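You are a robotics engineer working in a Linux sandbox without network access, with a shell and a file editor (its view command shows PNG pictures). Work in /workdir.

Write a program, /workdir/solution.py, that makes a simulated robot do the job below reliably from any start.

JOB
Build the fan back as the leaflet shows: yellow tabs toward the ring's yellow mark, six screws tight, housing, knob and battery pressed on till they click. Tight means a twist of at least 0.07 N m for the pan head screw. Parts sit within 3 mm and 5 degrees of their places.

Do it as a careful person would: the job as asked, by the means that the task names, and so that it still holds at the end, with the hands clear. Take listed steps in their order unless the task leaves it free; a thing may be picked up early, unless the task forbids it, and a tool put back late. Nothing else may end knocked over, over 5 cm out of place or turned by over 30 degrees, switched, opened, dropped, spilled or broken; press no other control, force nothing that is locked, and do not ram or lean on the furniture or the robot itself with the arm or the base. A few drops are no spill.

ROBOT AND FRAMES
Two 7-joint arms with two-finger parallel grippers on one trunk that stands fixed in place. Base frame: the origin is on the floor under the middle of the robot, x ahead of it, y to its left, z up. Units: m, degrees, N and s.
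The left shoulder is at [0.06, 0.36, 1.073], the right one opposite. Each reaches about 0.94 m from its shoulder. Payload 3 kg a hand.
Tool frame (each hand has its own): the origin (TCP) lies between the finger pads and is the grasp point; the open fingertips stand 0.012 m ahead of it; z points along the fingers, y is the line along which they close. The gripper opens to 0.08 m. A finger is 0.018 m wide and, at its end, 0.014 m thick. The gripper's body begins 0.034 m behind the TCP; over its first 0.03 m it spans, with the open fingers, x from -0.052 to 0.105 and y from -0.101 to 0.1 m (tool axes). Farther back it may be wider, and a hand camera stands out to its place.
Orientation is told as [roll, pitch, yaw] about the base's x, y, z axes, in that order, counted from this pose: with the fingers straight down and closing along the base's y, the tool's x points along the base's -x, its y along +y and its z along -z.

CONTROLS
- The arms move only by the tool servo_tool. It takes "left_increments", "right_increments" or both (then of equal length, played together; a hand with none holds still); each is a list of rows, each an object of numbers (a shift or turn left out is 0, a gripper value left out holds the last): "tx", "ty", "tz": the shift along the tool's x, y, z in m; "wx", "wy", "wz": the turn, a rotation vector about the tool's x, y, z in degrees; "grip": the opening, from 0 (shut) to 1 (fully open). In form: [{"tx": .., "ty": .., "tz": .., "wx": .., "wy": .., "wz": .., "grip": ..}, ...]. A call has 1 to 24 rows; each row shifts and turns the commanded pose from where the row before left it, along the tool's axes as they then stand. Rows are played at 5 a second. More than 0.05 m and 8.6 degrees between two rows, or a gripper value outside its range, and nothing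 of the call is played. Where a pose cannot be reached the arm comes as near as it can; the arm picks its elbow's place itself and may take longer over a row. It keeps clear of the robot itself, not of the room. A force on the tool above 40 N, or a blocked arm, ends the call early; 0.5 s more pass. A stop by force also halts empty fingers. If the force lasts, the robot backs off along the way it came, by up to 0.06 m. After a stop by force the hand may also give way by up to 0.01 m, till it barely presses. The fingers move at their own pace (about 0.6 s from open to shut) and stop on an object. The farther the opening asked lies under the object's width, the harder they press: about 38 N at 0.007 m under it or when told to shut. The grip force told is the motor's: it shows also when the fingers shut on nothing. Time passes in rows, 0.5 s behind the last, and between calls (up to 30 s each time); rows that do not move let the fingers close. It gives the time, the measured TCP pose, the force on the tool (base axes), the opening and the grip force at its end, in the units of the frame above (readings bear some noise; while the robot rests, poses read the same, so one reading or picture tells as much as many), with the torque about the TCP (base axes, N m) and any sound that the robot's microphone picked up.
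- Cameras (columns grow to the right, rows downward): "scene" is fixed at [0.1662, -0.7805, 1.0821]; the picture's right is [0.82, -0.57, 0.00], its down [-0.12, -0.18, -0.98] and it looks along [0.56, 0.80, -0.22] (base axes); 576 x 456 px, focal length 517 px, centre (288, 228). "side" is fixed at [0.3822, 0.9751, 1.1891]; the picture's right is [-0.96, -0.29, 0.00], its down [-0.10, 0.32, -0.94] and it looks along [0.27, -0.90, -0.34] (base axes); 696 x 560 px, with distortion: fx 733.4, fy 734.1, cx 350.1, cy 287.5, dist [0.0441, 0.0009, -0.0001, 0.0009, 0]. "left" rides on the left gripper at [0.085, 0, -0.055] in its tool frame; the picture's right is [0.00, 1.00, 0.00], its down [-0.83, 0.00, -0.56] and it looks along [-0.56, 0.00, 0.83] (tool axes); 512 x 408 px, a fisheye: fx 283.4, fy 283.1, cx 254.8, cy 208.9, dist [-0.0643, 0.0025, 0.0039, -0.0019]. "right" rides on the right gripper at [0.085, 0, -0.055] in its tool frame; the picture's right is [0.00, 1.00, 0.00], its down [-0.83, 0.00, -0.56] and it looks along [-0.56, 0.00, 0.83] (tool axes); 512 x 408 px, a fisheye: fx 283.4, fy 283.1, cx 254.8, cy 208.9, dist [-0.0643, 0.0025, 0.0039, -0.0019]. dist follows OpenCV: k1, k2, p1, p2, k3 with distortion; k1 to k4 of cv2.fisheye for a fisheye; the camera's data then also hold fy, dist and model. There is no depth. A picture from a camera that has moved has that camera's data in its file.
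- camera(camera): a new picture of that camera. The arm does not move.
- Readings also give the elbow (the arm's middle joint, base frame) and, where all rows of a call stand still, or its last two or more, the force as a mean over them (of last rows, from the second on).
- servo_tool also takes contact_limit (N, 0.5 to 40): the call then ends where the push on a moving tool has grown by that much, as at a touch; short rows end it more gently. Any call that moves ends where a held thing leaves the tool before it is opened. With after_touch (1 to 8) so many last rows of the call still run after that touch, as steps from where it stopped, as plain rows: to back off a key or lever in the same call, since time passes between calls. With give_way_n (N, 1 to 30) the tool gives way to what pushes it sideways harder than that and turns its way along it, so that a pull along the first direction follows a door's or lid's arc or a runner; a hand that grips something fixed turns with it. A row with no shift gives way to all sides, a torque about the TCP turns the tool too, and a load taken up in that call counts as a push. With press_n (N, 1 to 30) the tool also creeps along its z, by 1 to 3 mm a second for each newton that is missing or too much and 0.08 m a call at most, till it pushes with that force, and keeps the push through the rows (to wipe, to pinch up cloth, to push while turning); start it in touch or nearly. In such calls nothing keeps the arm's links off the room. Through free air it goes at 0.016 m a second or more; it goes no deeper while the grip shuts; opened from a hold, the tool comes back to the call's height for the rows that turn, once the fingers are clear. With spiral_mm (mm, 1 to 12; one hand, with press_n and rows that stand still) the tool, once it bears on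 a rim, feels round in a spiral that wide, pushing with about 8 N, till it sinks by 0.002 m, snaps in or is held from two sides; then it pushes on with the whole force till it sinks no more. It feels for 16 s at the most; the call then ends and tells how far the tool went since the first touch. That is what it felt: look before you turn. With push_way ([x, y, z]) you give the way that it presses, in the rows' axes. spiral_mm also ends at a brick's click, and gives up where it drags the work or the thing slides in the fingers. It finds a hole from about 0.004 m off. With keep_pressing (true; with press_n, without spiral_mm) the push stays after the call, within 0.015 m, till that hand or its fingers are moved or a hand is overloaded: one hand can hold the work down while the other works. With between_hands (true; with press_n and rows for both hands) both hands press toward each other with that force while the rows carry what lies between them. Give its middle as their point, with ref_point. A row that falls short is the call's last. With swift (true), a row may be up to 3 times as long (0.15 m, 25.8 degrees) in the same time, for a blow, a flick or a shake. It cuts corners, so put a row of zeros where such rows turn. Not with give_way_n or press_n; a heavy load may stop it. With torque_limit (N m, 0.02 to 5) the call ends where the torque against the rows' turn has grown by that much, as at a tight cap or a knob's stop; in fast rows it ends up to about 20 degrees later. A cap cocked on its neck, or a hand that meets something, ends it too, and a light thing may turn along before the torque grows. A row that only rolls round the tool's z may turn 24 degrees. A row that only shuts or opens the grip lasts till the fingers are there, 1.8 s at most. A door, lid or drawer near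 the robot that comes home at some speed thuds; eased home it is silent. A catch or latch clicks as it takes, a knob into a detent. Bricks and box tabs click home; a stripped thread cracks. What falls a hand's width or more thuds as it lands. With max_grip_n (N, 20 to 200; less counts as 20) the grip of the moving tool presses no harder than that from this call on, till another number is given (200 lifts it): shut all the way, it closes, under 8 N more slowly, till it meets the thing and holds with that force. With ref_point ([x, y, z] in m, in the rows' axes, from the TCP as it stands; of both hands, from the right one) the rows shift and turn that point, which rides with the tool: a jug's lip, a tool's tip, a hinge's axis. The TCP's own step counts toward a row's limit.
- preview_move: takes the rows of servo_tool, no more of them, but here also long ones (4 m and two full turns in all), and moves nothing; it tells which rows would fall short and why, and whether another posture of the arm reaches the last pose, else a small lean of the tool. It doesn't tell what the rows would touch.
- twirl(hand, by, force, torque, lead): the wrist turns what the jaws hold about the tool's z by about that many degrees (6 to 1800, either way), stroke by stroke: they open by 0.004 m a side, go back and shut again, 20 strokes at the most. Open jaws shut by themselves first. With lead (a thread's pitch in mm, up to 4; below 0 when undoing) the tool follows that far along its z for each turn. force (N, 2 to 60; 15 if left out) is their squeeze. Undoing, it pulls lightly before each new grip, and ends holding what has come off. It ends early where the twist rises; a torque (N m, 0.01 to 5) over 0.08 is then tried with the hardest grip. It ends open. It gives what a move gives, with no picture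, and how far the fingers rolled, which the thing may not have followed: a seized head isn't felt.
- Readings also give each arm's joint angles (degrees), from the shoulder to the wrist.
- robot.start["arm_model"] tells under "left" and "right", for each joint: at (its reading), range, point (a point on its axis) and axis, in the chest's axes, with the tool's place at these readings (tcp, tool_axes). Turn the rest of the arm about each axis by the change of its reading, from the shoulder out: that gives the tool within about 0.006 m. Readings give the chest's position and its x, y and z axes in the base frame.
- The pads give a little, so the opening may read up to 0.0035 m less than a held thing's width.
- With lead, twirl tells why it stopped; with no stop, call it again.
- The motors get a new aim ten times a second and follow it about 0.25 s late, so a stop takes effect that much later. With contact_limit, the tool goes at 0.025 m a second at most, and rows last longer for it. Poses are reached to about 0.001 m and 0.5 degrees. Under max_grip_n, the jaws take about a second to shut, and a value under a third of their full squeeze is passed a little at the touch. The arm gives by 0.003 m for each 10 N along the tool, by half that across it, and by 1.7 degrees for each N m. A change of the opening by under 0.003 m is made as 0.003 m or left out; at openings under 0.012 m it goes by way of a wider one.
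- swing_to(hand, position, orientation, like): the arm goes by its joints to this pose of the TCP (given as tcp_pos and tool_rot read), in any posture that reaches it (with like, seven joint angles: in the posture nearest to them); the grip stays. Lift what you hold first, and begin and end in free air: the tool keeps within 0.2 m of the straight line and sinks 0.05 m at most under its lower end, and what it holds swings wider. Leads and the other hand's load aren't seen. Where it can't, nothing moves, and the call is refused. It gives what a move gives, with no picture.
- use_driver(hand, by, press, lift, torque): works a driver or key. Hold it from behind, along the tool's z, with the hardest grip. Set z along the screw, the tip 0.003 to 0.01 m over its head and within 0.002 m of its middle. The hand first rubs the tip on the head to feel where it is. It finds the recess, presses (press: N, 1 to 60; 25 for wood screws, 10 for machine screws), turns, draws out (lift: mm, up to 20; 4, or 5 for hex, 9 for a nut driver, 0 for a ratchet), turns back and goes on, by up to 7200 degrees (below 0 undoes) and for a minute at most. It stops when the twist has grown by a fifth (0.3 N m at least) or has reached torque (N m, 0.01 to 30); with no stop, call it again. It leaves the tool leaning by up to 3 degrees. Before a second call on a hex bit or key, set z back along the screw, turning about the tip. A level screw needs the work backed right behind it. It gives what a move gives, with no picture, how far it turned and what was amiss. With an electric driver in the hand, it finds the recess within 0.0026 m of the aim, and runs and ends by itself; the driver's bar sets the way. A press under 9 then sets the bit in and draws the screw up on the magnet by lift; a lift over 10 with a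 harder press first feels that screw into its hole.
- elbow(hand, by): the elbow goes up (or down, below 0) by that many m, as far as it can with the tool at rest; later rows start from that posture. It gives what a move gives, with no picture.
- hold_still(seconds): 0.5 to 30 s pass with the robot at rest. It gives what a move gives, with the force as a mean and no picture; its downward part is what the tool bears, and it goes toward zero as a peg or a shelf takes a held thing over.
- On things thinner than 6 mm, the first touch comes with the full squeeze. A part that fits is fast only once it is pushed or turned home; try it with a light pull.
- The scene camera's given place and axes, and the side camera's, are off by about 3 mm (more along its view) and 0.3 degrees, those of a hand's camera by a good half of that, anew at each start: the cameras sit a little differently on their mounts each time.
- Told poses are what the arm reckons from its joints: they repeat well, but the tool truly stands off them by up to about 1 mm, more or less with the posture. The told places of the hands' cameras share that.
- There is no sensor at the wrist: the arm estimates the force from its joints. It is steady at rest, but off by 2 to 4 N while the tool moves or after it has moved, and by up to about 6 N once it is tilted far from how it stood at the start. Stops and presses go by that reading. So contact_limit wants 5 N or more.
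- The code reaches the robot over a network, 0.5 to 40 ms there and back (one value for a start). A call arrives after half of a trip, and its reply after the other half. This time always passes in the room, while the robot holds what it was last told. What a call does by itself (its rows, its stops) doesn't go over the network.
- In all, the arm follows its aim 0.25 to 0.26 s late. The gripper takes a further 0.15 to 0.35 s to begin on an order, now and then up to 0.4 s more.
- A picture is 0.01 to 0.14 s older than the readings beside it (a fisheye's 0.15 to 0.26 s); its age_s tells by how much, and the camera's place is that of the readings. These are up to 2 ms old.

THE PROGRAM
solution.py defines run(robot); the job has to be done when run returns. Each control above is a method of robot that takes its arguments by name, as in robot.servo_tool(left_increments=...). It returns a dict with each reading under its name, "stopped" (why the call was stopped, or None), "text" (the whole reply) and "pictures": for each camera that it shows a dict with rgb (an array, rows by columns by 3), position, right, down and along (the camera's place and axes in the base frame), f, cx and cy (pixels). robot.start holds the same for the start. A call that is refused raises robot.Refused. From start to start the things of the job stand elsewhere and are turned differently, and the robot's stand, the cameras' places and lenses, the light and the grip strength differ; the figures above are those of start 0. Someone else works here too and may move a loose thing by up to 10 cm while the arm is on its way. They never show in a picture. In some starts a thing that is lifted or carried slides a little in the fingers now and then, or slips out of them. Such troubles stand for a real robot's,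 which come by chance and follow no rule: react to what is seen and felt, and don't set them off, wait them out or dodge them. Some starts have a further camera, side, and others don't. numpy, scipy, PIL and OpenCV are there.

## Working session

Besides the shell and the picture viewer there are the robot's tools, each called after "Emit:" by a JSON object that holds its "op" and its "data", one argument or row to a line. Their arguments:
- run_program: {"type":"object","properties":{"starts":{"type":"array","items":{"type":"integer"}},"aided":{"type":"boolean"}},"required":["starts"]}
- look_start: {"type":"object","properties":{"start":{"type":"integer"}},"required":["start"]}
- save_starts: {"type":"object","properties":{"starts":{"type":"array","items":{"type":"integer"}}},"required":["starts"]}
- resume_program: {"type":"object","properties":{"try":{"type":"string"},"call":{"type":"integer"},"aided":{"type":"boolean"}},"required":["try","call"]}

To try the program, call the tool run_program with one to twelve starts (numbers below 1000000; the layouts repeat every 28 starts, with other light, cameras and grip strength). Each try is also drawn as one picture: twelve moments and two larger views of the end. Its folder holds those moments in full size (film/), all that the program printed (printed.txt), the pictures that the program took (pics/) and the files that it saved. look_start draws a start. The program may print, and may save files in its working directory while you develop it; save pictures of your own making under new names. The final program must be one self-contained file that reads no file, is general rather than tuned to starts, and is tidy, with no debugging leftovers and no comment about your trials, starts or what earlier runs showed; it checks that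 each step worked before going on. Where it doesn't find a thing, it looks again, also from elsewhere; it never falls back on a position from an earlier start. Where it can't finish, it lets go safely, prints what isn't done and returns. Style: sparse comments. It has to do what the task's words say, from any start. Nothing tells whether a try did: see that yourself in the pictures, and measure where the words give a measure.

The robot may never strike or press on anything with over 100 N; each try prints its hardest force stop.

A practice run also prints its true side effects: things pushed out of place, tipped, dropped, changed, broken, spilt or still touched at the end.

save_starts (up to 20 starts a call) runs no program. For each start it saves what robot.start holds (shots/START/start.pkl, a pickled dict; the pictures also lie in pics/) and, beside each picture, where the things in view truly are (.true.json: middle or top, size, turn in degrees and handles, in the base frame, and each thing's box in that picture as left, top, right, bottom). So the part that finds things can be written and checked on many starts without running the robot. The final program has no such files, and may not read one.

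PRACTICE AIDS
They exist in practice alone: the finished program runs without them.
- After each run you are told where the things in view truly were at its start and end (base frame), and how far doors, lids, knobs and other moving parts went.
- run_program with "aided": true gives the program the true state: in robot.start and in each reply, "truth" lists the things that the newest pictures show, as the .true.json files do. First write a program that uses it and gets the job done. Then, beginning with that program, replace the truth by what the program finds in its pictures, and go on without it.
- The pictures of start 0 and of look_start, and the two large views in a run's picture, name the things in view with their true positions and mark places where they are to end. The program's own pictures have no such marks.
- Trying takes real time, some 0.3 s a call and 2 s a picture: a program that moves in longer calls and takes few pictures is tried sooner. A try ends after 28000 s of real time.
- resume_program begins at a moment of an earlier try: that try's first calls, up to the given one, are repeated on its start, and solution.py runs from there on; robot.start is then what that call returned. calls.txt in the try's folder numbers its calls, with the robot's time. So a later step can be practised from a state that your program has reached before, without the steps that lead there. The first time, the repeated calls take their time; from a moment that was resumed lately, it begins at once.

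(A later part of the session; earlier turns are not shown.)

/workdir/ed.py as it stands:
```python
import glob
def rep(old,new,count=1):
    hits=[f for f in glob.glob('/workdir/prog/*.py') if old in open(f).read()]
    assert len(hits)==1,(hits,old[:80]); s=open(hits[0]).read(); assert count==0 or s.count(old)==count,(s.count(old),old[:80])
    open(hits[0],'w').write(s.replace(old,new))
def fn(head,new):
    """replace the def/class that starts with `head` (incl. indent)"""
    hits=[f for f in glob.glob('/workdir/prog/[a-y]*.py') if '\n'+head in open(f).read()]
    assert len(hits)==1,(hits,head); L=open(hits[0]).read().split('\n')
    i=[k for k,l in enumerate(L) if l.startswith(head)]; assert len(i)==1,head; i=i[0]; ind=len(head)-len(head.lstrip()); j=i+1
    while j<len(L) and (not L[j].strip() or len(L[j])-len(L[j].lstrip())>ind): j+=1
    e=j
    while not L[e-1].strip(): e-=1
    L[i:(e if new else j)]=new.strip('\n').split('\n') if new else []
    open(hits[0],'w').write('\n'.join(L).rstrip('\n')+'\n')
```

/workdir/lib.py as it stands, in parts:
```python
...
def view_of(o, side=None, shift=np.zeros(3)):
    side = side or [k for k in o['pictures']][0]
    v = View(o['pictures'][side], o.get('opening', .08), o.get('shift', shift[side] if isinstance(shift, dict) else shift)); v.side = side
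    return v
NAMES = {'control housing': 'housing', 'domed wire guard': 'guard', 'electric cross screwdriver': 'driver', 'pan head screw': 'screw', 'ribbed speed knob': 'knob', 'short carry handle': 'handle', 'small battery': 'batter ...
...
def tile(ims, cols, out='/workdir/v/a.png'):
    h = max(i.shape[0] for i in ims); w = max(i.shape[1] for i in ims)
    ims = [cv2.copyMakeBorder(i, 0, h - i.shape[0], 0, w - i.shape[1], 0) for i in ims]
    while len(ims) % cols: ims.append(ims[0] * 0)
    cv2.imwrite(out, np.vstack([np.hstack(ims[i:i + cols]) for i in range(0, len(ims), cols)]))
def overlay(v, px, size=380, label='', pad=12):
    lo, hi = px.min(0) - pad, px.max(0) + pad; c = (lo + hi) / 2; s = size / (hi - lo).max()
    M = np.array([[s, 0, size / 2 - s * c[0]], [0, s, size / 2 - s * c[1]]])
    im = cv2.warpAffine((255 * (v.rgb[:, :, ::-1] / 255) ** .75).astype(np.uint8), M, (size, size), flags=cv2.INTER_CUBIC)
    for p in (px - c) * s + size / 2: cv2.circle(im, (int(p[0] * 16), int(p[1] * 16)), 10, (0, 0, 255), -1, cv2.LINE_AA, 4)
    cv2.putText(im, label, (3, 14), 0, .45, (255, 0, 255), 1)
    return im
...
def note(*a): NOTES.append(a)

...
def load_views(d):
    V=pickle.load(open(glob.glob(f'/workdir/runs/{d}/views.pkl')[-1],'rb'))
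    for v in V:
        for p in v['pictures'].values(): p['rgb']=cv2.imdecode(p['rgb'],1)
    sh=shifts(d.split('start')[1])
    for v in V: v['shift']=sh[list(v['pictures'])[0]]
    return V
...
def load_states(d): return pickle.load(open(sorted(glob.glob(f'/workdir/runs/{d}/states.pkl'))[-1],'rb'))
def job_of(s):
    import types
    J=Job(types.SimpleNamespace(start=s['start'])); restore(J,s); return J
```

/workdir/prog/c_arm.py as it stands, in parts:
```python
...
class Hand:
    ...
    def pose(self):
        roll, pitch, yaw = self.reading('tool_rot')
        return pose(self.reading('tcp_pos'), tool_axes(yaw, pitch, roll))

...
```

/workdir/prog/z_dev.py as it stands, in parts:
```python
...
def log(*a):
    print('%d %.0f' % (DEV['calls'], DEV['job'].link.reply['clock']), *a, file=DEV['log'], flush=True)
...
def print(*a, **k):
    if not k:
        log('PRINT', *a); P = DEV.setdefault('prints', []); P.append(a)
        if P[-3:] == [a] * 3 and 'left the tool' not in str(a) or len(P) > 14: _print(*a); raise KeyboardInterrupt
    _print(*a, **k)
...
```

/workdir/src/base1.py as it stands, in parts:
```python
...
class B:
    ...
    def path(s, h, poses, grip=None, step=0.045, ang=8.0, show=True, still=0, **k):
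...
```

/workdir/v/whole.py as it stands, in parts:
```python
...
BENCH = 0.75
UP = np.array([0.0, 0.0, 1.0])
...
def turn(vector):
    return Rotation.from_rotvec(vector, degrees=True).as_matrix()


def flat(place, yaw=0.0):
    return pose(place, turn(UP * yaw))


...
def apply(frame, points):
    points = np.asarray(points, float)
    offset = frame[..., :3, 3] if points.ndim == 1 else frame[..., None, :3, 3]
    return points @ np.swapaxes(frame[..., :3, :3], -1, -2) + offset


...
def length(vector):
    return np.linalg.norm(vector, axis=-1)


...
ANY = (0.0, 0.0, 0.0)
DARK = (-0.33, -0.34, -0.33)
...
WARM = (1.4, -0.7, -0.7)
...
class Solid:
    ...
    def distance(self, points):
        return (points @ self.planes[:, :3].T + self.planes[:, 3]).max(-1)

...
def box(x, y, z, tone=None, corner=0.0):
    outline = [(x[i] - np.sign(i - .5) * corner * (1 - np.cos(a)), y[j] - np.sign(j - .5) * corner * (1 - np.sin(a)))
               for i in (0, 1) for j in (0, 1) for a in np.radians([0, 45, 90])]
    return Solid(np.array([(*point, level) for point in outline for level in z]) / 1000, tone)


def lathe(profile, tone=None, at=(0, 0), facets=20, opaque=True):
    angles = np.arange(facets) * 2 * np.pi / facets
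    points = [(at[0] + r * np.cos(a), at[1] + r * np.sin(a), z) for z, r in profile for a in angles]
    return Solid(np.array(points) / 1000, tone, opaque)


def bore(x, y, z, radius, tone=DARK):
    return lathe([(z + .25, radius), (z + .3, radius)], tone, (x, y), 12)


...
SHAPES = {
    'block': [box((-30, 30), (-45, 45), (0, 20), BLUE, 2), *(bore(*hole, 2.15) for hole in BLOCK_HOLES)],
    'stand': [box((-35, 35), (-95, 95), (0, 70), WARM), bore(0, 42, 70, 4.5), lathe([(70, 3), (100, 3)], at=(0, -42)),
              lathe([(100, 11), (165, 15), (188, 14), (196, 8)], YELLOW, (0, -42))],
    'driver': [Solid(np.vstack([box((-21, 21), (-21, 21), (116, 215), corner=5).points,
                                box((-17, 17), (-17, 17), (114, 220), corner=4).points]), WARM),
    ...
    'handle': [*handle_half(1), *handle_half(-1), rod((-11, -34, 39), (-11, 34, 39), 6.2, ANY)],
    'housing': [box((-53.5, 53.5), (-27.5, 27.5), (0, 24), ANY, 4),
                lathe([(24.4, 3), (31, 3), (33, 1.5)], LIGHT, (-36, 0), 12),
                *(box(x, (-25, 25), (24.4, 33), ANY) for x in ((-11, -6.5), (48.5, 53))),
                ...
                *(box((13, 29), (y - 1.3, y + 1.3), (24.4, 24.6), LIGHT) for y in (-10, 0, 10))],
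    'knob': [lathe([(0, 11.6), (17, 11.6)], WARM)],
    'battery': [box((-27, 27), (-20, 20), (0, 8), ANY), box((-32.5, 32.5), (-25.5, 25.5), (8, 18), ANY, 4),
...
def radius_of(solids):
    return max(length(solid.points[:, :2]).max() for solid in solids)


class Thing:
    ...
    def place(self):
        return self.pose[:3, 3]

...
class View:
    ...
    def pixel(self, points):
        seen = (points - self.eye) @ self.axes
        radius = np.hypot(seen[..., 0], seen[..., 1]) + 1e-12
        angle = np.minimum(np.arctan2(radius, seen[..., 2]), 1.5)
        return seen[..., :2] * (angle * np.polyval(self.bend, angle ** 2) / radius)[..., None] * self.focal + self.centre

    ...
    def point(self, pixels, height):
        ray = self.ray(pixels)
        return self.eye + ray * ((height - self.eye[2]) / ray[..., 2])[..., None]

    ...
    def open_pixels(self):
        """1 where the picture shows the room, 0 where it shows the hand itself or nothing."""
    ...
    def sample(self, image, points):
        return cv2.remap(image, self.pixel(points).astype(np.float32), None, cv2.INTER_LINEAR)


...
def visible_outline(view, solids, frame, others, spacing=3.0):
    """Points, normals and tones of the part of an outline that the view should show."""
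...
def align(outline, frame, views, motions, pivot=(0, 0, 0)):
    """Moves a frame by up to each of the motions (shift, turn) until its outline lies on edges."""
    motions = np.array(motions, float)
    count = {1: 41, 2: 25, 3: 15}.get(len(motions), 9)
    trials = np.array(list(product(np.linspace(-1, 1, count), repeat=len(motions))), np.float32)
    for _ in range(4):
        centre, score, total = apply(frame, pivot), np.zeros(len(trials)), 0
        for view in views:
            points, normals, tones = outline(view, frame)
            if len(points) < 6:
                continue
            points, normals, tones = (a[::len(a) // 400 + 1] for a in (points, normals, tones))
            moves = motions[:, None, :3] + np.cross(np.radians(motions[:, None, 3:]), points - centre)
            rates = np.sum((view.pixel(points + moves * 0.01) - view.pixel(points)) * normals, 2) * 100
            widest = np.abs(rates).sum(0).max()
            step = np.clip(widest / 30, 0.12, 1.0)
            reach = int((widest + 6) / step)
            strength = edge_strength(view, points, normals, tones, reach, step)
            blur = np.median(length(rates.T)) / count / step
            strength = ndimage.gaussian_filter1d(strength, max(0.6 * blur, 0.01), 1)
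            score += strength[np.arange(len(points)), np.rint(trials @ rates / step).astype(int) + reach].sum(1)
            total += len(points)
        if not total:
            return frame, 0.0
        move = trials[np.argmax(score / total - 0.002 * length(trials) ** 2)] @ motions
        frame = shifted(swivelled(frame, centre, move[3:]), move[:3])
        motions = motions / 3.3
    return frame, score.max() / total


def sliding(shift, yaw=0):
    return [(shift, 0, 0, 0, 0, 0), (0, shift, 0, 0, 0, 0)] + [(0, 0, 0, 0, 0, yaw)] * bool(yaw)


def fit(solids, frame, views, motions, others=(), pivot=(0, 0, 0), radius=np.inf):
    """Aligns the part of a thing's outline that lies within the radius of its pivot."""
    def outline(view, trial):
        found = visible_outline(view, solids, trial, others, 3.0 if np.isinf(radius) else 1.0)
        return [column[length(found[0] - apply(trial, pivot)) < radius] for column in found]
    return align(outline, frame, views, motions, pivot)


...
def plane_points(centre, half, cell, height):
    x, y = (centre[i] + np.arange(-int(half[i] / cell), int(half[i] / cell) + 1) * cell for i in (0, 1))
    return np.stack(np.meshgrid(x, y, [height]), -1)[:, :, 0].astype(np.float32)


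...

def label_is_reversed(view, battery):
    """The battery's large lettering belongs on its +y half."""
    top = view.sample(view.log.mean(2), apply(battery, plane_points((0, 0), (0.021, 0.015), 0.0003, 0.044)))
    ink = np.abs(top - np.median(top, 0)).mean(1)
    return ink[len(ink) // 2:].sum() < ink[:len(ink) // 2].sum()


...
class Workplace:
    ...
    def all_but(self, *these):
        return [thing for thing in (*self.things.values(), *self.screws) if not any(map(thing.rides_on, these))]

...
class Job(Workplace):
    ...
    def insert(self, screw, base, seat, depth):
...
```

```bash
cd /workdir; ./lg 041_start9 60 | cut -c1-140; echo; ./lg 041_start18 60 260 | grep -v "swung off" | cut -c1-120; for f in runs/041*/log.txt; do echo $f | cut -d/ -f2 | tr '\n' ' '; grep -h " drop \| close " $f | cut -d' ' -f3- | sed 's/, /,/g' | awk '$1=="drop"{w[$2]=substr($3,1,1)} $1=="close"{printf "%s:%s,t%s ", $2,w[$2],$6}'; echo; done
```

```text
74 swung off [7 0 -7 0 -1 0 1] 1.5
76 route via 1
83 see screw v16 .82 [1.2 -3.1 0] -3 err [37.2 -129.7 -11.5] tilt 79 [.82 .81 .62]
83 STEP mount ('guard',)
91 see ring v17 .76 [.8 .1 0] 1.5 err [.6 0 0] yaw .2 
91 plan guard [700.7 321.3 750] left 0 direct [0 0 -114]
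97 see guard v18 .57 [-.3 .1 0] -.1 err [.6 .7 0] 
108 gripped w 35.9 z .2 err [1 .7 -.2] yaw -.2 
117 PRINT mount: the hand met something on its way down
119 ! stopped (left hand): the force on the tool passed its limit at 61 N 
119 swung off [3 1 1 -6 1 4 -9] 58.4
119 PRINT mount: stopped (left hand): the force on the tool passed its limit at 61 N 
125 PRINT mount: the hand met something on its way down
135 PRINT mount: the hand met something on its way down
140 PRINT mount: the hand met something on its way down
140 END cpu 22

69 STEP mount ('guard',)
72 route via 1
78 see ring v16 .73 [.7 -.6 0] .7 err [0 .2 0] yaw -.2 [.92 .8 .6]
78 plan guard [702 404.6 750] left 0 direct [0 0 73]
82 see guard v17 .62 [-.2 -1.8 0] .2 err [.2 1.2 0] yaw .2 
88 gripped w 43.7 z .3 err [.2 .6 -.3] yaw .5 
91 ! stopped (left hand): the held thing left the tool
91 PRINT mount: stopped (left hand): the held thing left the tool
128 STEP mount ('guard',)
131 route via 1
137 see ring v26 .73 [-.4 .6 0] -1 err [.4 -.5 0] yaw .7 [.92 .84 .88]
137 plan guard [707.7 350.8 750] left 0 direct [0 0 -143]
144 see guard v27 .61 [.4 -.5 0] -.1 err [-.2 -1.2 0] 
151 gripped w 43.7 z -.4 err [-1.1 -1.1 .4] yaw .2 
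161 brought [-.1 .4 12.2] F [0 1 -3] w 43.5 err [.5 -.7 -9.2] yaw -.3 tilt 1 [0 0 -1]
162 sunk [-.1 -.4 9.2] F [-1 0 0] w 43.5 err [1.5 .1 -9.2] yaw .6 
163 felt [-3.1 1 6.8] F [4 -4 0] w 43.7 err [1.1 -.6 -6.8] yaw .7 
164 sunk [-3 .9 6.7] F [1 -2 0] w 43.7 err [1.1 -.5 -6.7] yaw .7 
166 sunk [-.2 .8 8.9] F [0 0 -2] w 43.5 err [.1 -.6 -6.9] yaw .4 tilt 1 
167 felt [1.6 -1.7 5.9] F [0 1 -2] w 43.5 err [0 .2 -5.9] yaw .2 
168 sunk [1.7 -1.5 5.9] F [1 2 -2] w 43.5 err [-.1 0 -5.9] yaw .2 
170 sunk [1.1 .9 5.7] F [1 1 -4] w 43.5 err [.5 -.5 -5.7] yaw .2 
171 felt [-2.7 -.1 5.4] F [2 0 -3] w 43.7 err [.4 -.3 -5.4] yaw -.9 
172 sunk [-2.7 -.2 5.4] F [1 0 -2] w 43.7 err [.4 -.2 -5.4] yaw -.9 
174 sunk [1.5 .4 8.7] F [1 0 -3] w 43.5 err [.3 0 -5.7] yaw -1.1 
175 felt [2.8 -.9 5.1] F [0 1 -2] w 43.7 err [.6 -.3 -5.1] yaw .2 
176 sunk [3 -.6 5.1] F [0 1 -2] w 43.5 err [.4 -.6 -5.1] yaw .2 
178 sunk [1.1 1.3 5.4] F [1 1 -3] w 43.5 err [.3 -.6 -5.4] yaw .1 
179 felt [-2.6 2 5.5] F [0 -6 -1] w 43.7 err [1 0 -4.5] yaw -.5 
180 sunk [-2.6 2 5] F [0 0 -1] w 43.7 err [0 -.8 -5] yaw -.4 
182 sunk [1.6 2.8 9.3] F [0 0 -4] w 43.7 err [0 -.5 -5.3] yaw -.4 
183 felt [1.3 .2 4.7] F [0 1 0] w 43.7 err [.6 -.1 -4.6] yaw -.2 
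184 sunk [1.5 .2 4.7] F [0 1 -3] w 43.7 err [.4 -.1 -4.6] yaw -.3 
186 sunk [.3 2.2 6.4] F [1 -1 -5] w 43.7 err [.6 -.3 -4.3] yaw -.1 
187 felt [.9 2.4 2.9] F [-4 -7 1] w 43.7 err [0 -1 -2.8] 
188 sunk [.9 2.2 2.9] F [0 0 2] w 43.7 err [0 -1 -2.8] 
189 PRINT mount: the guard does not go into its place
199 brought [0 -.2 5.1] F [-1 3 8] w 43.5 err [-.3 -1.2 -5.1] yaw .1 [0 0 90]
200 sunk [-.2 -.3 5.1] F [1 2 2] w 43.5 err [0 -1.1 -5.1] yaw .1 
238 STEP mount ('guard',)
241 route via 1
247 see ring v36 .73 [1.1 .6 0] .7 err [.3 -1 0] yaw .1 [.93 .75 .61]
247 plan guard [639 289.6 750] left 0 direct [0 0 90]
251 see guard v37 .58 [.2 -1.6 0] -.2 err [-.2 1 0] yaw .1 
259 gripped w 43.7 z .5 err [.3 -.1 -.5] yaw .1 
041_start1 handle:T,t0 housing:F,t0 knob:T,t90 battery:,t0 
041_start11 handle:F,t91 housing:F,t0 knob:T,t180 battery:,t0 
041_start13 handle:T,t0 housing:T,t179 knob:,t180 battery:T,t0 
041_start15 handle:F,t81 housing:F,t19 knob:,t0 battery:T,t0 
041_start17 handle:T,t91 housing:T,t0 knob:F,t180 battery:,t0 
041_start18 handle:T,t91 housing:T,t0 knob:T,t90 battery:,t0 
041_start19 handle:F,t91 housing:T,t5 knob:T,t180 battery:F,t0 
041_start3 handle:T,t91 housing:F,t12 knob:F,t161 battery:,t0 
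041_start5 handle:F,t109 housing:F,t0 knob:T,t90 battery:T,t90 
041_start9 
```

```bash
cd /workdir && export OMP_NUM_THREADS=1 OPENBLAS_NUM_THREADS=1; grep "screws\|spots" runs/041_start9/log.txt | cut -c1-260; grep -h "screws" runs/0[23]*_start9/log.txt | cut -c1-220 | head -3; ./lg 041_start9 40 75; sed -n '108,120p' runs/041_start9/calls.txt; ls runs/041_start9/film; python3 - <<'E'
import sys; sys.path.insert(0,'/workdir')
from lib import *
V=load_views('041_start9'); v=view_of(V[16]); ims=[(255*(v.rgb[:,:,::-1]/255)**.75).astype(np.uint8)]
for f in sorted(glob.glob('runs/041_start9/film/*'))[-5:]:
    im=cv2.imread(f); ims.append(cv2.resize(im,(512,408)))
tile(ims,3)
print(load_states('041_start9')['truth']['domed wire guard'])
E
```

```text
72 82   spots [28, 60, 75, 58, 88, 73]
72 82   spots []
72 82   spots [35, 48, 34]
72 82   screws [(0.93, 'l', 805, -232), (0.93, 'l', 808, -194), (0.92, 'l', 566, -203), (0.91, 'l', 890, -107), (0.88, 'l', 557, -25), (0.85, 'l', 850, 26), (0.81, 'l', 875, -155), (0.67, 'l', 546, -118), (0.62, 'l', 870, -368)]
47 62   screws [(0.93, 'l', 805, -232), (0.93, 'l', 808, -193), (0.92, 'l', 565, -203), (0.91, 'l', 890, -107), (0.88, 'l', 817, 601), (0.86, 'l', 876, -155), (0.86, 'l', 596, -164), (0.83, 'l', 609, -603), (0.71, 'l', 5
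47 67   screws [(0.93, 'l', 805, -233), (0.92, 'l', 808, -194), (0.92, 'l', 564, -201), (0.91, 'l', 890, -107), (0.87, 'l', 597, -163), (0.87, 'l', 875, -155), (0.69, 'l', 760, 204), (0.63, 'l', 540, 98)]
244 427   screws [(0.93, 'l', 805, -232), (0.93, 'i', 569, -134), (0.93, 'l', 624, -218), (0.9, 'l', 890, -107), (0.89, 'i', 841, -133), (0.87, 'i', 841, 130), (0.87, 'i', 570, 134), (0.81, 'l', 874, -155)]
46 swung off [6 0 -6 0 1 0 0] .7
50 swung off [-10 0 10 0 -1 0 0] .7
74 swung off [7 0 -7 0 -1 0 1] 1.5
108 143.3 s servo_tool
109 144.8 s servo_tool
110 145.9 s servo_tool
111 147.9 s swing_to
112 149.2 s swing_to
113 151.3 s servo_tool
114 152.0 s servo_tool
115 152.7 s servo_tool
116 153.5 s servo_tool
117 154.7 s servo_tool
118 156.5 s servo_tool
119 158.1 s swing_to
120 159.2 s servo_tool
00_0s.png
01_11s.png
02_33s.png
03_44s.png
04_54s.png
05_73s.png
06_98s.png
07_117s.png
08_135s.png
09_151s.png
10_178s.png
11_188s.png
{'name': 'domed wire guard', 'centre': [0.685, 0.261, 0.835], 'size': [0.241, 0.241, 0.074], 'yaw': -90.0, 'tilt': 26, 'foot_top_z': [0.749, 0.921]}
```

View /workdir/v/a.png

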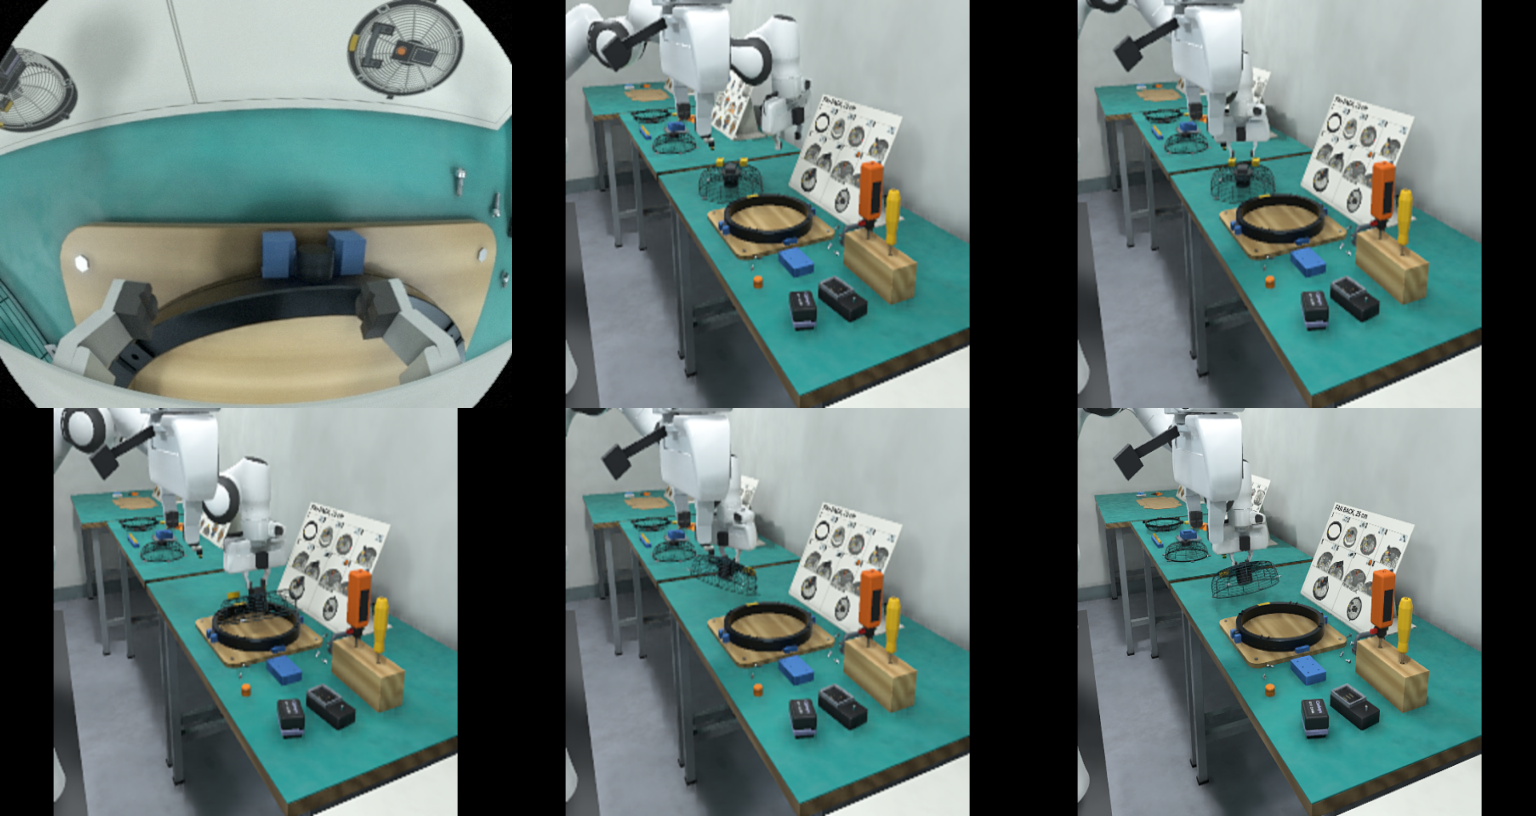

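```bash
cd /workdir && export OMP_NUM_THREADS=1 OPENBLAS_NUM_THREADS=1
cat > drops.py <<'E'
from lib import *
import re
def cases():
    for d in sorted(glob.glob('/workdir/runs/041_*')):
        d=d.split('/')[-1]; L=open(f'/workdir/runs/{d}/log.txt').read()
        m=re.search(r' views (\d+)',L)
        if not m: continue
        n=int(m.group(1)); V=load_views(d); C=[(m.group(1),int(m.group(2))) for m in re.finditer(r' close (\w+) (\d+)',L)]
        S=load_states(d); T={NAMES[k]:t for k,t in S['truth'].items() if k in NAMES}
        close={name:[view_of(o) for o in V[k:e]] for (name,k),e in zip(C,[k for _,k in C[1:]]+[len(V)])}
        yield d,job_of(S['states'][-1]),[view_of(o) for o in V[n:n+15]],close,T
if __name__=='__main__':
    ims=[]
    for d,J,views,close,T in cases():
        for name,vs in close.items():
            t=T[name]
            if (t['tilt']>3 or t['centre'][2]>.78) and t['centre'][2]>.7 and vs:
                v=vs[min(1,len(vs)-1)]; ims.append(overlay(v,v.pixel(np.array([t['centre']])),200,'%s %d'%(d[9:],t['tilt']),35 if name=='knob' else 80))
    tile(ims,7)
E
python3 drops.py
```

```text
(no output)
```

View /workdir/v/a.png

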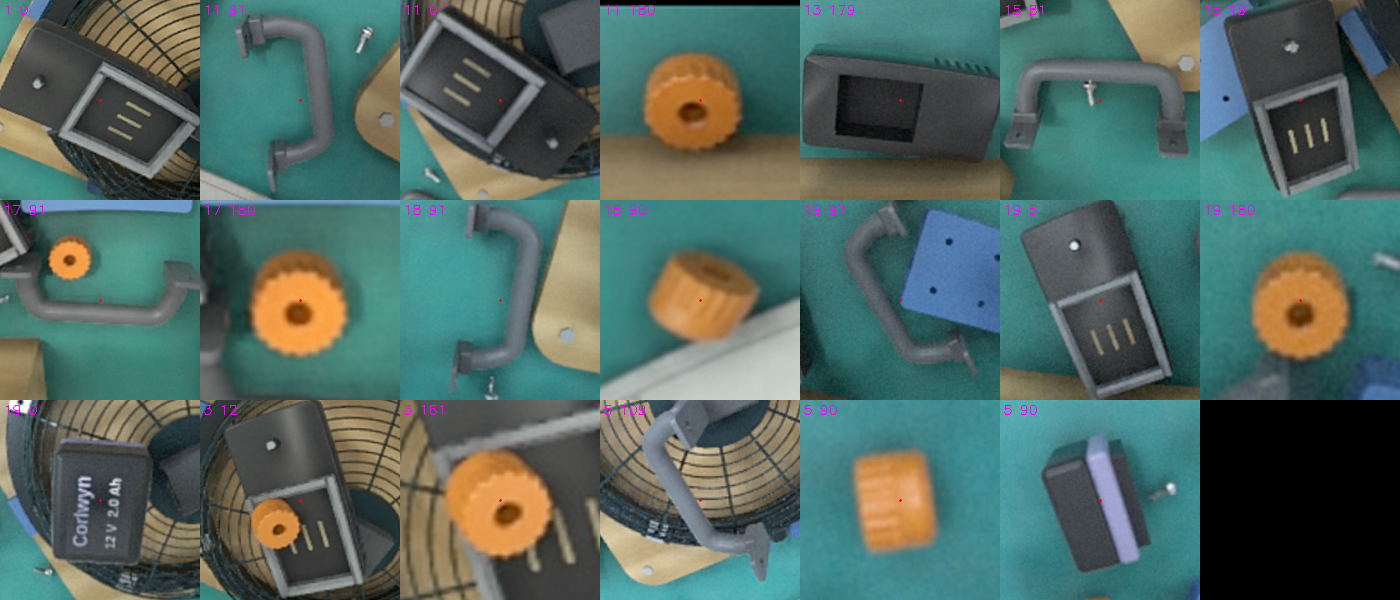

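```bash
cd /workdir && export OMP_NUM_THREADS=1 OPENBLAS_NUM_THREADS=1; cat > e1.py <<'E'
from ed import *
rep("""    'housing': [box((-53.5, 53.5), (-27.5, 27.5), (0, 24), ANY, 4),
""","""    'housing': [box((-53.5, 53.5), (-27.5, 27.5), (0, 24), ANY, 4), box((-36.5, 8.5), (-18.5, 18.5), (-.4, -.3), DARK),
""")
rep("""[lathe([(0, 11.6), (17, 11.6)], WARM)],""","""[lathe([(0, 11.6), (17, 11.6)], WARM), bore(0, 0, -.6, 3.3)],""")
rep('''def label_is_reversed(''','''def unexplained(kind, views, centre, half, cell, others):
    """A grid in space, and how surely something of the kind's colour, and none of the others, is at each point."""
    grid = np.array([plane_points(centre, half, cell, height) for height in np.arange(BENCH, BENCH + 0.17, cell)])
    total = 0
    for view in views:
        free, colours = view.open_pixels.copy(), view.colours
        for thing in others:
            for solid in thing.solids[thing.kind in ('jig', 'guard'):]:
                cv2.fillConvexPoly(free, cv2.convexHull(view.pixel(apply(thing.pose, solid.points)).astype(np.int32)), 0)
        free = cv2.erode(free, np.ones((5, 5)))
        like = colours['orange'] if kind == 'knob' else ndimage.grey_opening(colours['grey'], 4) * free
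        unlike = (1 - like if kind == 'knob' else colours['mat'] + colours['wood']) * free
        total += view.sample(np.dstack([like, unlike]), grid.reshape(-1, *grid.shape[2:]))
    return grid, (total[..., 0] / (total @ (1, 4) + 1)).reshape(grid.shape[:3])


def middle_of(kind):
    points = np.vstack([solid.points for solid in SHAPES[kind]])
    return (points.min(0) + points.max(0)) / 2


def fill_poses(kind, grid, filled, random):
    """For each side that may be up, the pose in which the kind best fills what is filled in the grid."""
    middle, cell = middle_of(kind), grid[1, 0, 0, 2] - grid[0, 0, 0, 2]
    probes = random.uniform(-1, 1, (40000, 3)) * (radius_of(SHAPES[kind]) + 0.012)
    depth = np.min([solid.distance(probes + middle) for solid in SHAPES[kind]], 0)
    probes = np.vstack([probes[(-0.006 < depth) & (depth < 0)][:150], probes[(0.002 < depth) & (depth < 0.009)][:150]])
    weights = np.append(np.ones(len(probes) - 150), np.full(150, -0.4))
    seeds = grid[filled > 0.7 * filled.max()]
    for side in ((0, 0, 0), (180, 0, 0), (90, 0, 0), (-90, 0, 0), (0, 90, 0), (0, -90, 0)):
        trials = np.hstack([random.choice(seeds, 3000), random.uniform(-1, 1, (3000, 3)) * (10, 10, 180)])
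        for spread in 0.8 ** np.arange(14):
            axes = Rotation.from_euler('xyz', trials[:, 3:].clip((-40, -40, -999), (40, 40, 999)), degrees=True).as_matrix() @ turn(side)
            points = probes @ np.swapaxes(axes, 1, 2) + trials[:, None, :3]
            order = np.argsort(weights @ -ndimage.map_coordinates(filled, ((points - grid[0, 0, 0]) / cell).T[::-1], order=1))
            best = pose(trials[order[0], :3], axes[order[0]]) @ pose(-middle)
            trials = random.normal(random.choice(trials[order[:30]], 500), spread * np.repeat((0.005, 8), 3))
        yield best


def find_fallen(kind, views, close_ups, spot, others, random):
    """The pose of a part that lies near the spot in any attitude, or None."""
    solids, results = SHAPES[kind], [(0, None)]
    grid, filled = unexplained(kind, views + close_ups * 2, spot, (radius_of(solids) + 0.03,) * 2, 0.002, others)
    for frame in fill_poses(kind, grid, filled, random) if filled.any() else ():
        for size in (1, 0.5):
            for motions in np.eye(6)[:3] * 0.005, np.eye(6)[3:] * 8:
                frame, score = fit(solids, frame, close_ups, motions * size, others, middle_of(kind))
        count = sum(len(visible_outline(view, solids, frame, others)[0]) for view in close_ups)
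        note('fallen', kind, frame, score, count)
        if score > 0.5:
            results.append(((score - 0.4) * count, frame))
    return max(results, key=lambda result: result[0])[1]


def label_is_reversed(''')
E
python3 e1.py; cat > t40.py <<'E'
from drops import *
rng=np.random.default_rng(0); ims=[]
for n,(d,J,views,close,T) in enumerate(cases()):
    if n%2!=int(sys.argv[1]): continue
    for name,vs in close.items():
        t=T[name]; c=np.array(t['centre'])
        if c[2]<.7 or not vs or name in J.things: continue
        t0=time.time(); NOTES.clear()
        f=find_fallen(name,views,vs,c+(.008,-.006,0),J.all_but(),rng)
        tl=lambda f:int(np.degrees(np.arccos(f[2,2])))
        R=sorted([((s-.4)*k,s,k,tl(g)) for _,_,g,s,k in NOTES],reverse=True)[:3]
        print(d[9:],name,len(vs),'tilt',t['tilt'],None if f is None else (tl(f),((c-apply(f,middle_of(name)))*1000).round().astype(int).tolist()),' '.join('%.2f/%d/t%d'%r[1:] for r in R),'%.0fs'%(time.time()-t0),flush=True)
E
(timeout 560 python3 t40.py 0 > v/o0.txt 2>&1 &  timeout 560 python3 t40.py 1 > v/o1.txt 2>&1; wait); sort -k2,2 v/o0.txt v/o1.txt
```

```text
13 battery 3 tilt 0 (171, [0, 0, -6]) 0.57/594/t171 0.57/371/t27 0.50/442/t80 6s
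15 battery 3 tilt 0 (5, [0, 0, -1]) 0.65/348/t5 0.50/598/t164 0.52/427/t101 5s
19 battery 3 tilt 0 (172, [0, 1, -2]) 0.53/607/t172 0.60/362/t3 0.52/445/t71 6s
5 battery 3 tilt 90 (90, [-3, -1, -3]) 0.53/431/t90 0.51/423/t74 0.47/433/t40 6s
1 handle 3 tilt 0 (3, [-13, -14, 0]) 0.59/326/t3 0.51/377/t45 0.46/413/t60 7s
11 handle 3 tilt 91 (101, [1, 3, -4]) 0.58/528/t101 0.57/516/t101 0.50/438/t27 8s
15 handle 3 tilt 81 (89, [0, 2, -1]) 0.59/512/t89 0.57/469/t89 0.51/398/t39 8s
17 handle 3 tilt 91 None 0.42/493/t142 0.41/507/t102 0.41/532/t30 7s
18 handle 3 tilt 91 (100, [1, 0, -4]) 0.60/532/t100 0.58/516/t102 0.54/451/t41 7s
19 handle 3 tilt 91 None 0.43/451/t93 0.41/423/t107 0.41/413/t50 7s
5 handle 3 tilt 109 None 0.49/429/t28 0.45/434/t84 0.44/544/t135 7s
1 housing 3 tilt 0 (177, [1, 0, 4]) 0.53/688/t177 0.42/617/t76 0.40/1100/t2 8s
11 housing 3 tilt 0 (170, [3, 1, 4]) 0.50/700/t170 0.48/642/t84 0.45/514/t97 8s
13 housing 3 tilt 179 None 0.49/700/t165 0.41/660/t49 0.39/974/t16 9s
15 housing 3 tilt 19 (20, [0, 2, -1]) 0.57/975/t20 0.43/712/t138 0.41/626/t111 8s
17 housing 3 tilt 0 (174, [-1, 0, 4]) 0.53/668/t174 0.39/1015/t4 0.36/692/t96 9s
18 housing 3 tilt 0 (1, [0, 0, 0]) 0.66/890/t1 0.47/605/t172 0.43/675/t118 8s
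19 housing 3 tilt 5 (5, [1, -1, -2]) 0.59/896/t5 0.47/625/t170 0.46/637/t108 8s
3 housing 3 tilt 12 None 0.41/976/t33 0.40/728/t155 0.39/688/t120 9s
5 housing 3 tilt 0 (1, [0, 0, 0]) 0.67/998/t1 0.52/665/t174 0.44/711/t124 8s
11 knob 3 tilt 180 (93, [1, 1, -2]) 0.58/120/t93 0.48/61/t7 0.21/101/t176 3s
15 knob 3 tilt 0 (11, [1, 1, 0]) 0.74/115/t11 0.65/125/t77 0.63/132/t97 3s
17 knob 3 tilt 180 (24, [0, -1, 0]) 0.65/116/t24 0.62/115/t83 0.57/144/t141 3s
18 knob 3 tilt 90 (27, [0, 0, 4]) 0.75/105/t27 0.64/132/t147 0.62/132/t104 3s
19 knob 3 tilt 180 (76, [0, 0, -3]) 0.69/117/t76 0.69/115/t38 0.58/141/t138 3s
3 knob 3 tilt 161 (8, [-1, 0, 3]) 0.68/112/t8 0.55/143/t176 0.53/120/t91 3s
5 knob 3 tilt 90 (91, [0, 1, 0]) 0.79/123/t91 0.62/140/t105 0.64/115/t83 3s
```

```bash
cd /workdir && export OMP_NUM_THREADS=1 OPENBLAS_NUM_THREADS=1; cat > e1.py <<'E'
from ed import *
rep("""    count = {1: 41, 2: 25, 3: 15}.get(len(motions), 9)
    trials = np.array(list(product(np.linspace(-1, 1, count), repeat=len(motions))), np.float32)
    for _ in range(4):
""","""    count, rounds = {2: (25, 4), 3: (15, 4), 4: (9, 4), 6: (5, 7)}[len(motions)]
    trials = np.array(list(product(np.linspace(-1, 1, count), repeat=len(motions))), np.float32)
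    trials = trials[length(trials) < 1.6]
    for _ in range(rounds):
""")
rep("motions = motions / 3.3","motions = motions / min(count / 3.3, 3.3)")
fn('def fill_poses(','''
def fill_poses(kind, grid, filled, random):
    """For each side that may be up, the poses in which the kind best fills what is filled in the grid."""
    middle, cell = middle_of(kind), grid[1, 0, 0, 2] - grid[0, 0, 0, 2]
    probes = random.uniform(-1, 1, (40000, 3)) * (radius_of(SHAPES[kind]) + 0.012)
    depth = np.min([solid.distance(probes + middle) for solid in SHAPES[kind]], 0)
    probes = np.vstack([probes[(-0.006 < depth) & (depth < 0)][:150], probes[(0.002 < depth) & (depth < 0.009)][:150]])
    weights = np.append(np.ones(len(probes) - 150), np.full(150, -0.4))
    for side in ((0, 0, 0), (180, 0, 0), (90, 0, 0), (-90, 0, 0), (0, 90, 0), (0, -90, 0)):
        trials = np.hstack([random.choice(grid[filled > 0.7 * filled.max()], 3000), random.uniform(0, 360, (3000, 1))])
        for spread in 0.75 ** np.arange(10):
            trials = random.normal(trials, spread * np.array((0.008, 0.008, 0.008, 10)))
            points = probes @ turn(side).T @ turn(-trials[:, 3:] * UP) + trials[:, None, :3]
            order = np.argsort(weights @ -ndimage.map_coordinates(filled, ((points - grid[0, 0, 0]) / cell).T[::-1], order=1))
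            trials = np.tile(trials[order[:25]], (20, 1))
        for yaw in range(0, 360, 90 if kind == 'knob' else 180):
            yield flat(trials[0, :3], trials[0, 3] + yaw) @ pose(axes=turn(side)) @ pose(-middle)
''')
fn('def find_fallen(','''
def find_fallen(kind, views, close_ups, spot, others, random):
    """The pose of a part that lies near the spot in any attitude, or None."""
    solids, results = SHAPES[kind], [(0, None)]
    grid, filled = unexplained(kind, views + close_ups * 2, spot, (radius_of(solids) + 0.03,) * 2, 0.002, others)
    for frame in fill_poses(kind, grid, filled, random) if filled.any() else ():
        motions = np.diag((0.007, 0.007, 0.007, 10, 10, 10))
        frame = fit(solids, frame, close_ups, motions[[0, 1, 2, 5]] if kind == 'knob' else motions, others, middle_of(kind))[0]
        score = np.mean([fit(solids, frame, [view], sliding(0.002), others)[1] for view in close_ups])
        count = sum(len(visible_outline(view, solids, frame, others)[0]) for view in close_ups)
        note('fallen', kind, frame, score, count)
        if score > 0.5:
            results.append(((score - 0.45) * count ** 0.5, frame))
    return max(results, key=lambda result: result[0])[1]
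''')
E
python3 e1.py; (timeout 560 python3 t40.py 0 > v/o0.txt 2>&1 &  timeout 560 python3 t40.py 1 > v/o1.txt 2>&1; wait); sort -k2,2 v/o0.txt v/o1.txt
```

```text
                            ~~^^^
                            ~~^^^
                ~~~^^^^^^^^^^^^^^^^^^^^^^^^^^^^^^^
                ~~~^^^^^^^^^^^^^^^^^^^^^^^^^^^^^^^
  File "/workdir/t40.py", line 10, in <lambda>
  File "/workdir/t40.py", line 10, in <lambda>
  File "/workdir/t40.py", line 11, in <module>
  File "/workdir/t40.py", line 11, in <module>
Traceback (most recent call last):
Traceback (most recent call last):
/workdir/t40.py:10: RuntimeWarning: invalid value encountered in arccos
/workdir/t40.py:10: RuntimeWarning: invalid value encountered in arccos
13 battery 3 tilt 0 (9, [-2, 1, 0]) 0.63/598/t177 0.63/595/t176 0.71/345/t9 7s
ValueError: cannot convert float NaN to integer
ValueError: cannot convert float NaN to integer
    tl=lambda f:int(np.degrees(np.arccos(f[2,2])))
    tl=lambda f:int(np.degrees(np.arccos(f[2,2])))
  tl=lambda f:int(np.degrees(np.arccos(f[2,2])))
  tl=lambda f:int(np.degrees(np.arccos(f[2,2])))
    R=sorted([((s-.4)*k,s,k,tl(g)) for _,_,g,s,k in NOTES],reverse=True)[:3]
    R=sorted([((s-.4)*k,s,k,tl(g)) for _,_,g,s,k in NOTES],reverse=True)[:3]
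1 handle 3 tilt 0 (0, [1, 1, -2]) 0.68/349/t0 0.54/385/t76 0.50/409/t88 8s
11 handle 3 tilt 91 (95, [-1, 3, -3]) 0.61/521/t95 0.60/515/t101 0.53/451/t0 9s
15 handle 3 tilt 81 (87, [0, 2, -1]) 0.63/520/t87 0.59/462/t92 0.43/472/t91 10s
17 handle 3 tilt 91 None 0.47/465/t9 0.43/460/t95 0.42/527/t165 10s
1 housing 3 tilt 0 (1, [0, 1, 0]) 0.67/1065/t1 0.54/687/t176 0.50/705/t173 10s
11 housing 3 tilt 0 (2, [1, 0, 1]) 0.70/1029/t2 0.54/691/t170 0.52/670/t171 10s
13 housing 3 tilt 179 (178, [0, -1, 1]) 0.73/652/t178 0.53/661/t177 0.48/1032/t7 11s
15 housing 3 tilt 19 (18, [1, 1, 1]) 0.70/986/t18 0.55/706/t165 0.49/697/t164 10s
17 housing 3 tilt 0 (1, [0, 0, 0]) 0.67/1008/t1 0.54/668/t174 0.49/675/t174 11s
11 knob 3 tilt 180 (89, [-46, -18, -117]) 0.76/64/t89 0.75/64/t89 0.63/27/t89 5s
```

```bash
cd /workdir && export OMP_NUM_THREADS=1 OPENBLAS_NUM_THREADS=1; cat > t41.py <<'E'
from drops import *
rng=np.random.default_rng(0); ims=[]
want=[a.split(':') for a in sys.argv[1:]]
for d,J,views,close,T in cases():
    for name,vs in close.items():
        if [d[9:],name] not in want: continue
        c=np.array(T[name]['centre']); NOTES.clear(); others=J.all_but()
        g,F=unexplained(name,views+vs*2,c,(radius_of(SHAPES[name])+.03,)*2,.002,others)
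        f=find_fallen(name,views,vs,c+(.008,-.006,0),others,rng)
        if f is None: f=max(NOTES,key=lambda n:n[3])[2]
        for v in vs: ims.append(overlay(v,v.pixel(np.vstack([visible_outline(v,SHAPES[name],f,others)[0],c])),260,d[9:]))
        for ax in (0,1): ims.append(cv2.resize(cv2.cvtColor(np.uint8(F.max(ax)[::-1]*255),8),(260,260),interpolation=0))
tile(ims,5)
E
python3 t41.py 11:handle 17:handle 11:knob 13:battery
```

```text
(no output)
```

View /workdir/v/a.png

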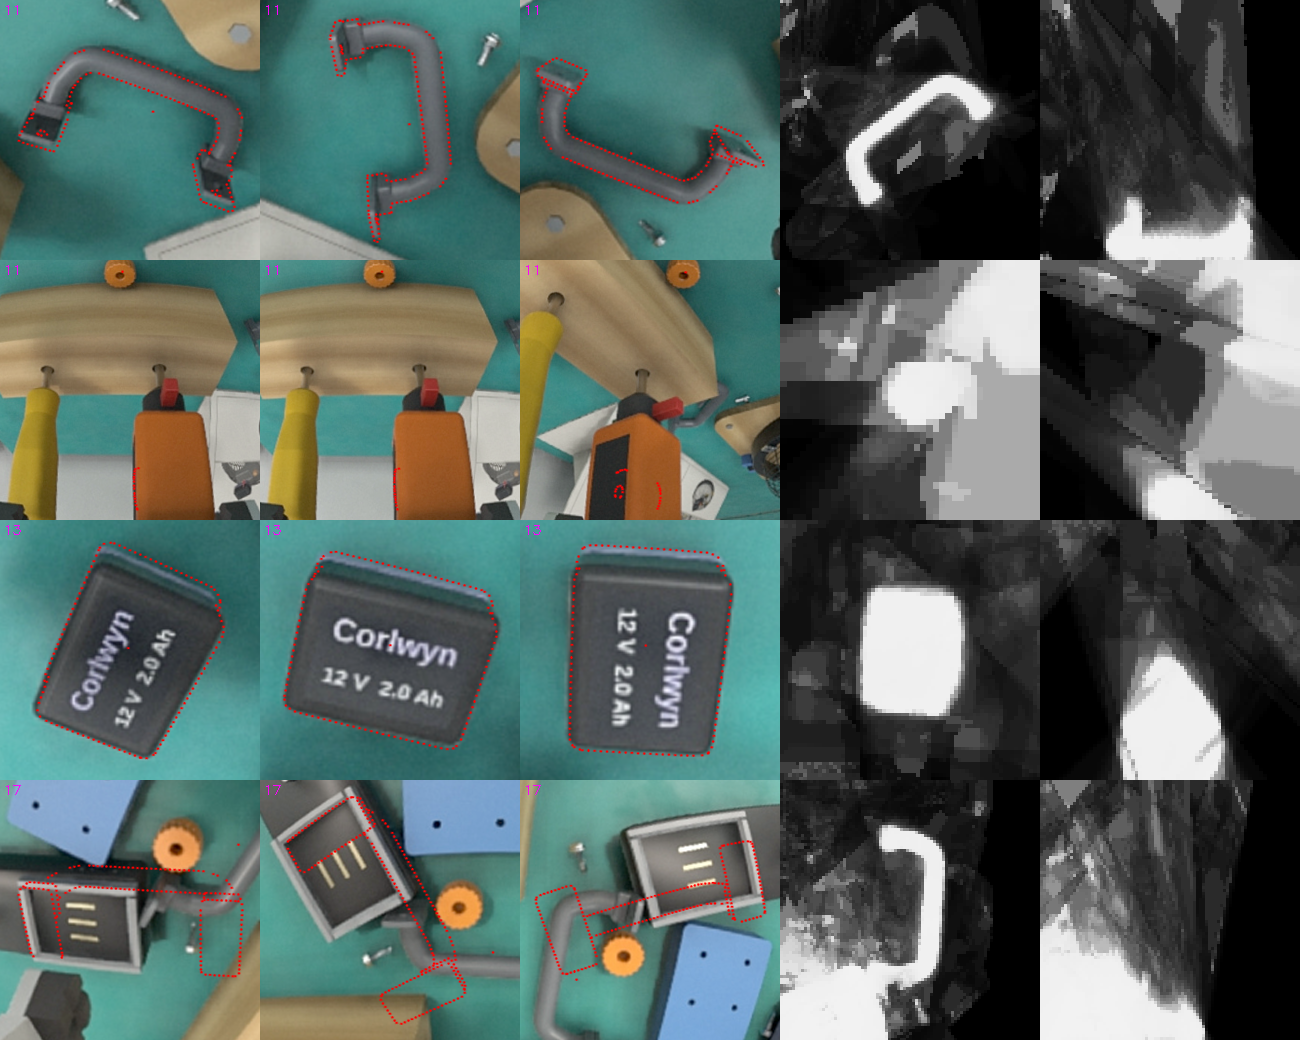

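```bash
cd /workdir && export OMP_NUM_THREADS=1 OPENBLAS_NUM_THREADS=1; python3 - <<'E'
from lib import *
for d in ('11','5','18'):
    T=load_states('041_start'+d)['truth']
    for k,t in T.items():
        if NAMES.get(k) in ('handle','knob','battery','housing'): print(NAMES[k],t['size'],t['tilt'],t['foot_top_z'],t['centre'][2],end='; ')
    print()
import drops
ims=[]
for d,J,views,close,T in drops.cases():
    for name,vs in close.items():
        if (d[9:],name) in (('5','battery'),('18','handle')):
            for v in vs: ims.append(overlay(v,v.pixel(np.array([T[name]['centre']])),440,'',55 if name=='battery' else 75))
tile(ims,3)
E
```

```text
handle [0.04, 0.112, 0.046] 91 [0.748, 0.788] 0.768; housing [0.11, 0.056, 0.033] 0 [0.843, 0.876] 0.86; knob [0.024, 0.023, 0.017] 180 [0.75, 0.767] 0.759; battery [0.065, 0.051, 0.044] 0 [0.75, 0.794] 0.772; 
handle [0.04, 0.112, 0.046] 109 [0.836, 0.9] 0.868; housing [0.11, 0.056, 0.033] 0 [0.75, 0.783] 0.766; knob [0.024, 0.023, 0.017] 90 [0.746, 0.776] 0.761; battery [0.065, 0.051, 0.044] 90 [0.75, 0.801] 0.775; 
handle [0.04, 0.112, 0.046] 91 [0.748, 0.788] 0.768; housing [0.11, 0.056, 0.033] 0 [0.75, 0.783] 0.766; knob [0.024, 0.023, 0.017] 90 [0.746, 0.776] 0.761; battery [0.065, 0.051, 0.044] 0 [0.75, 0.794] 0.772; 
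```

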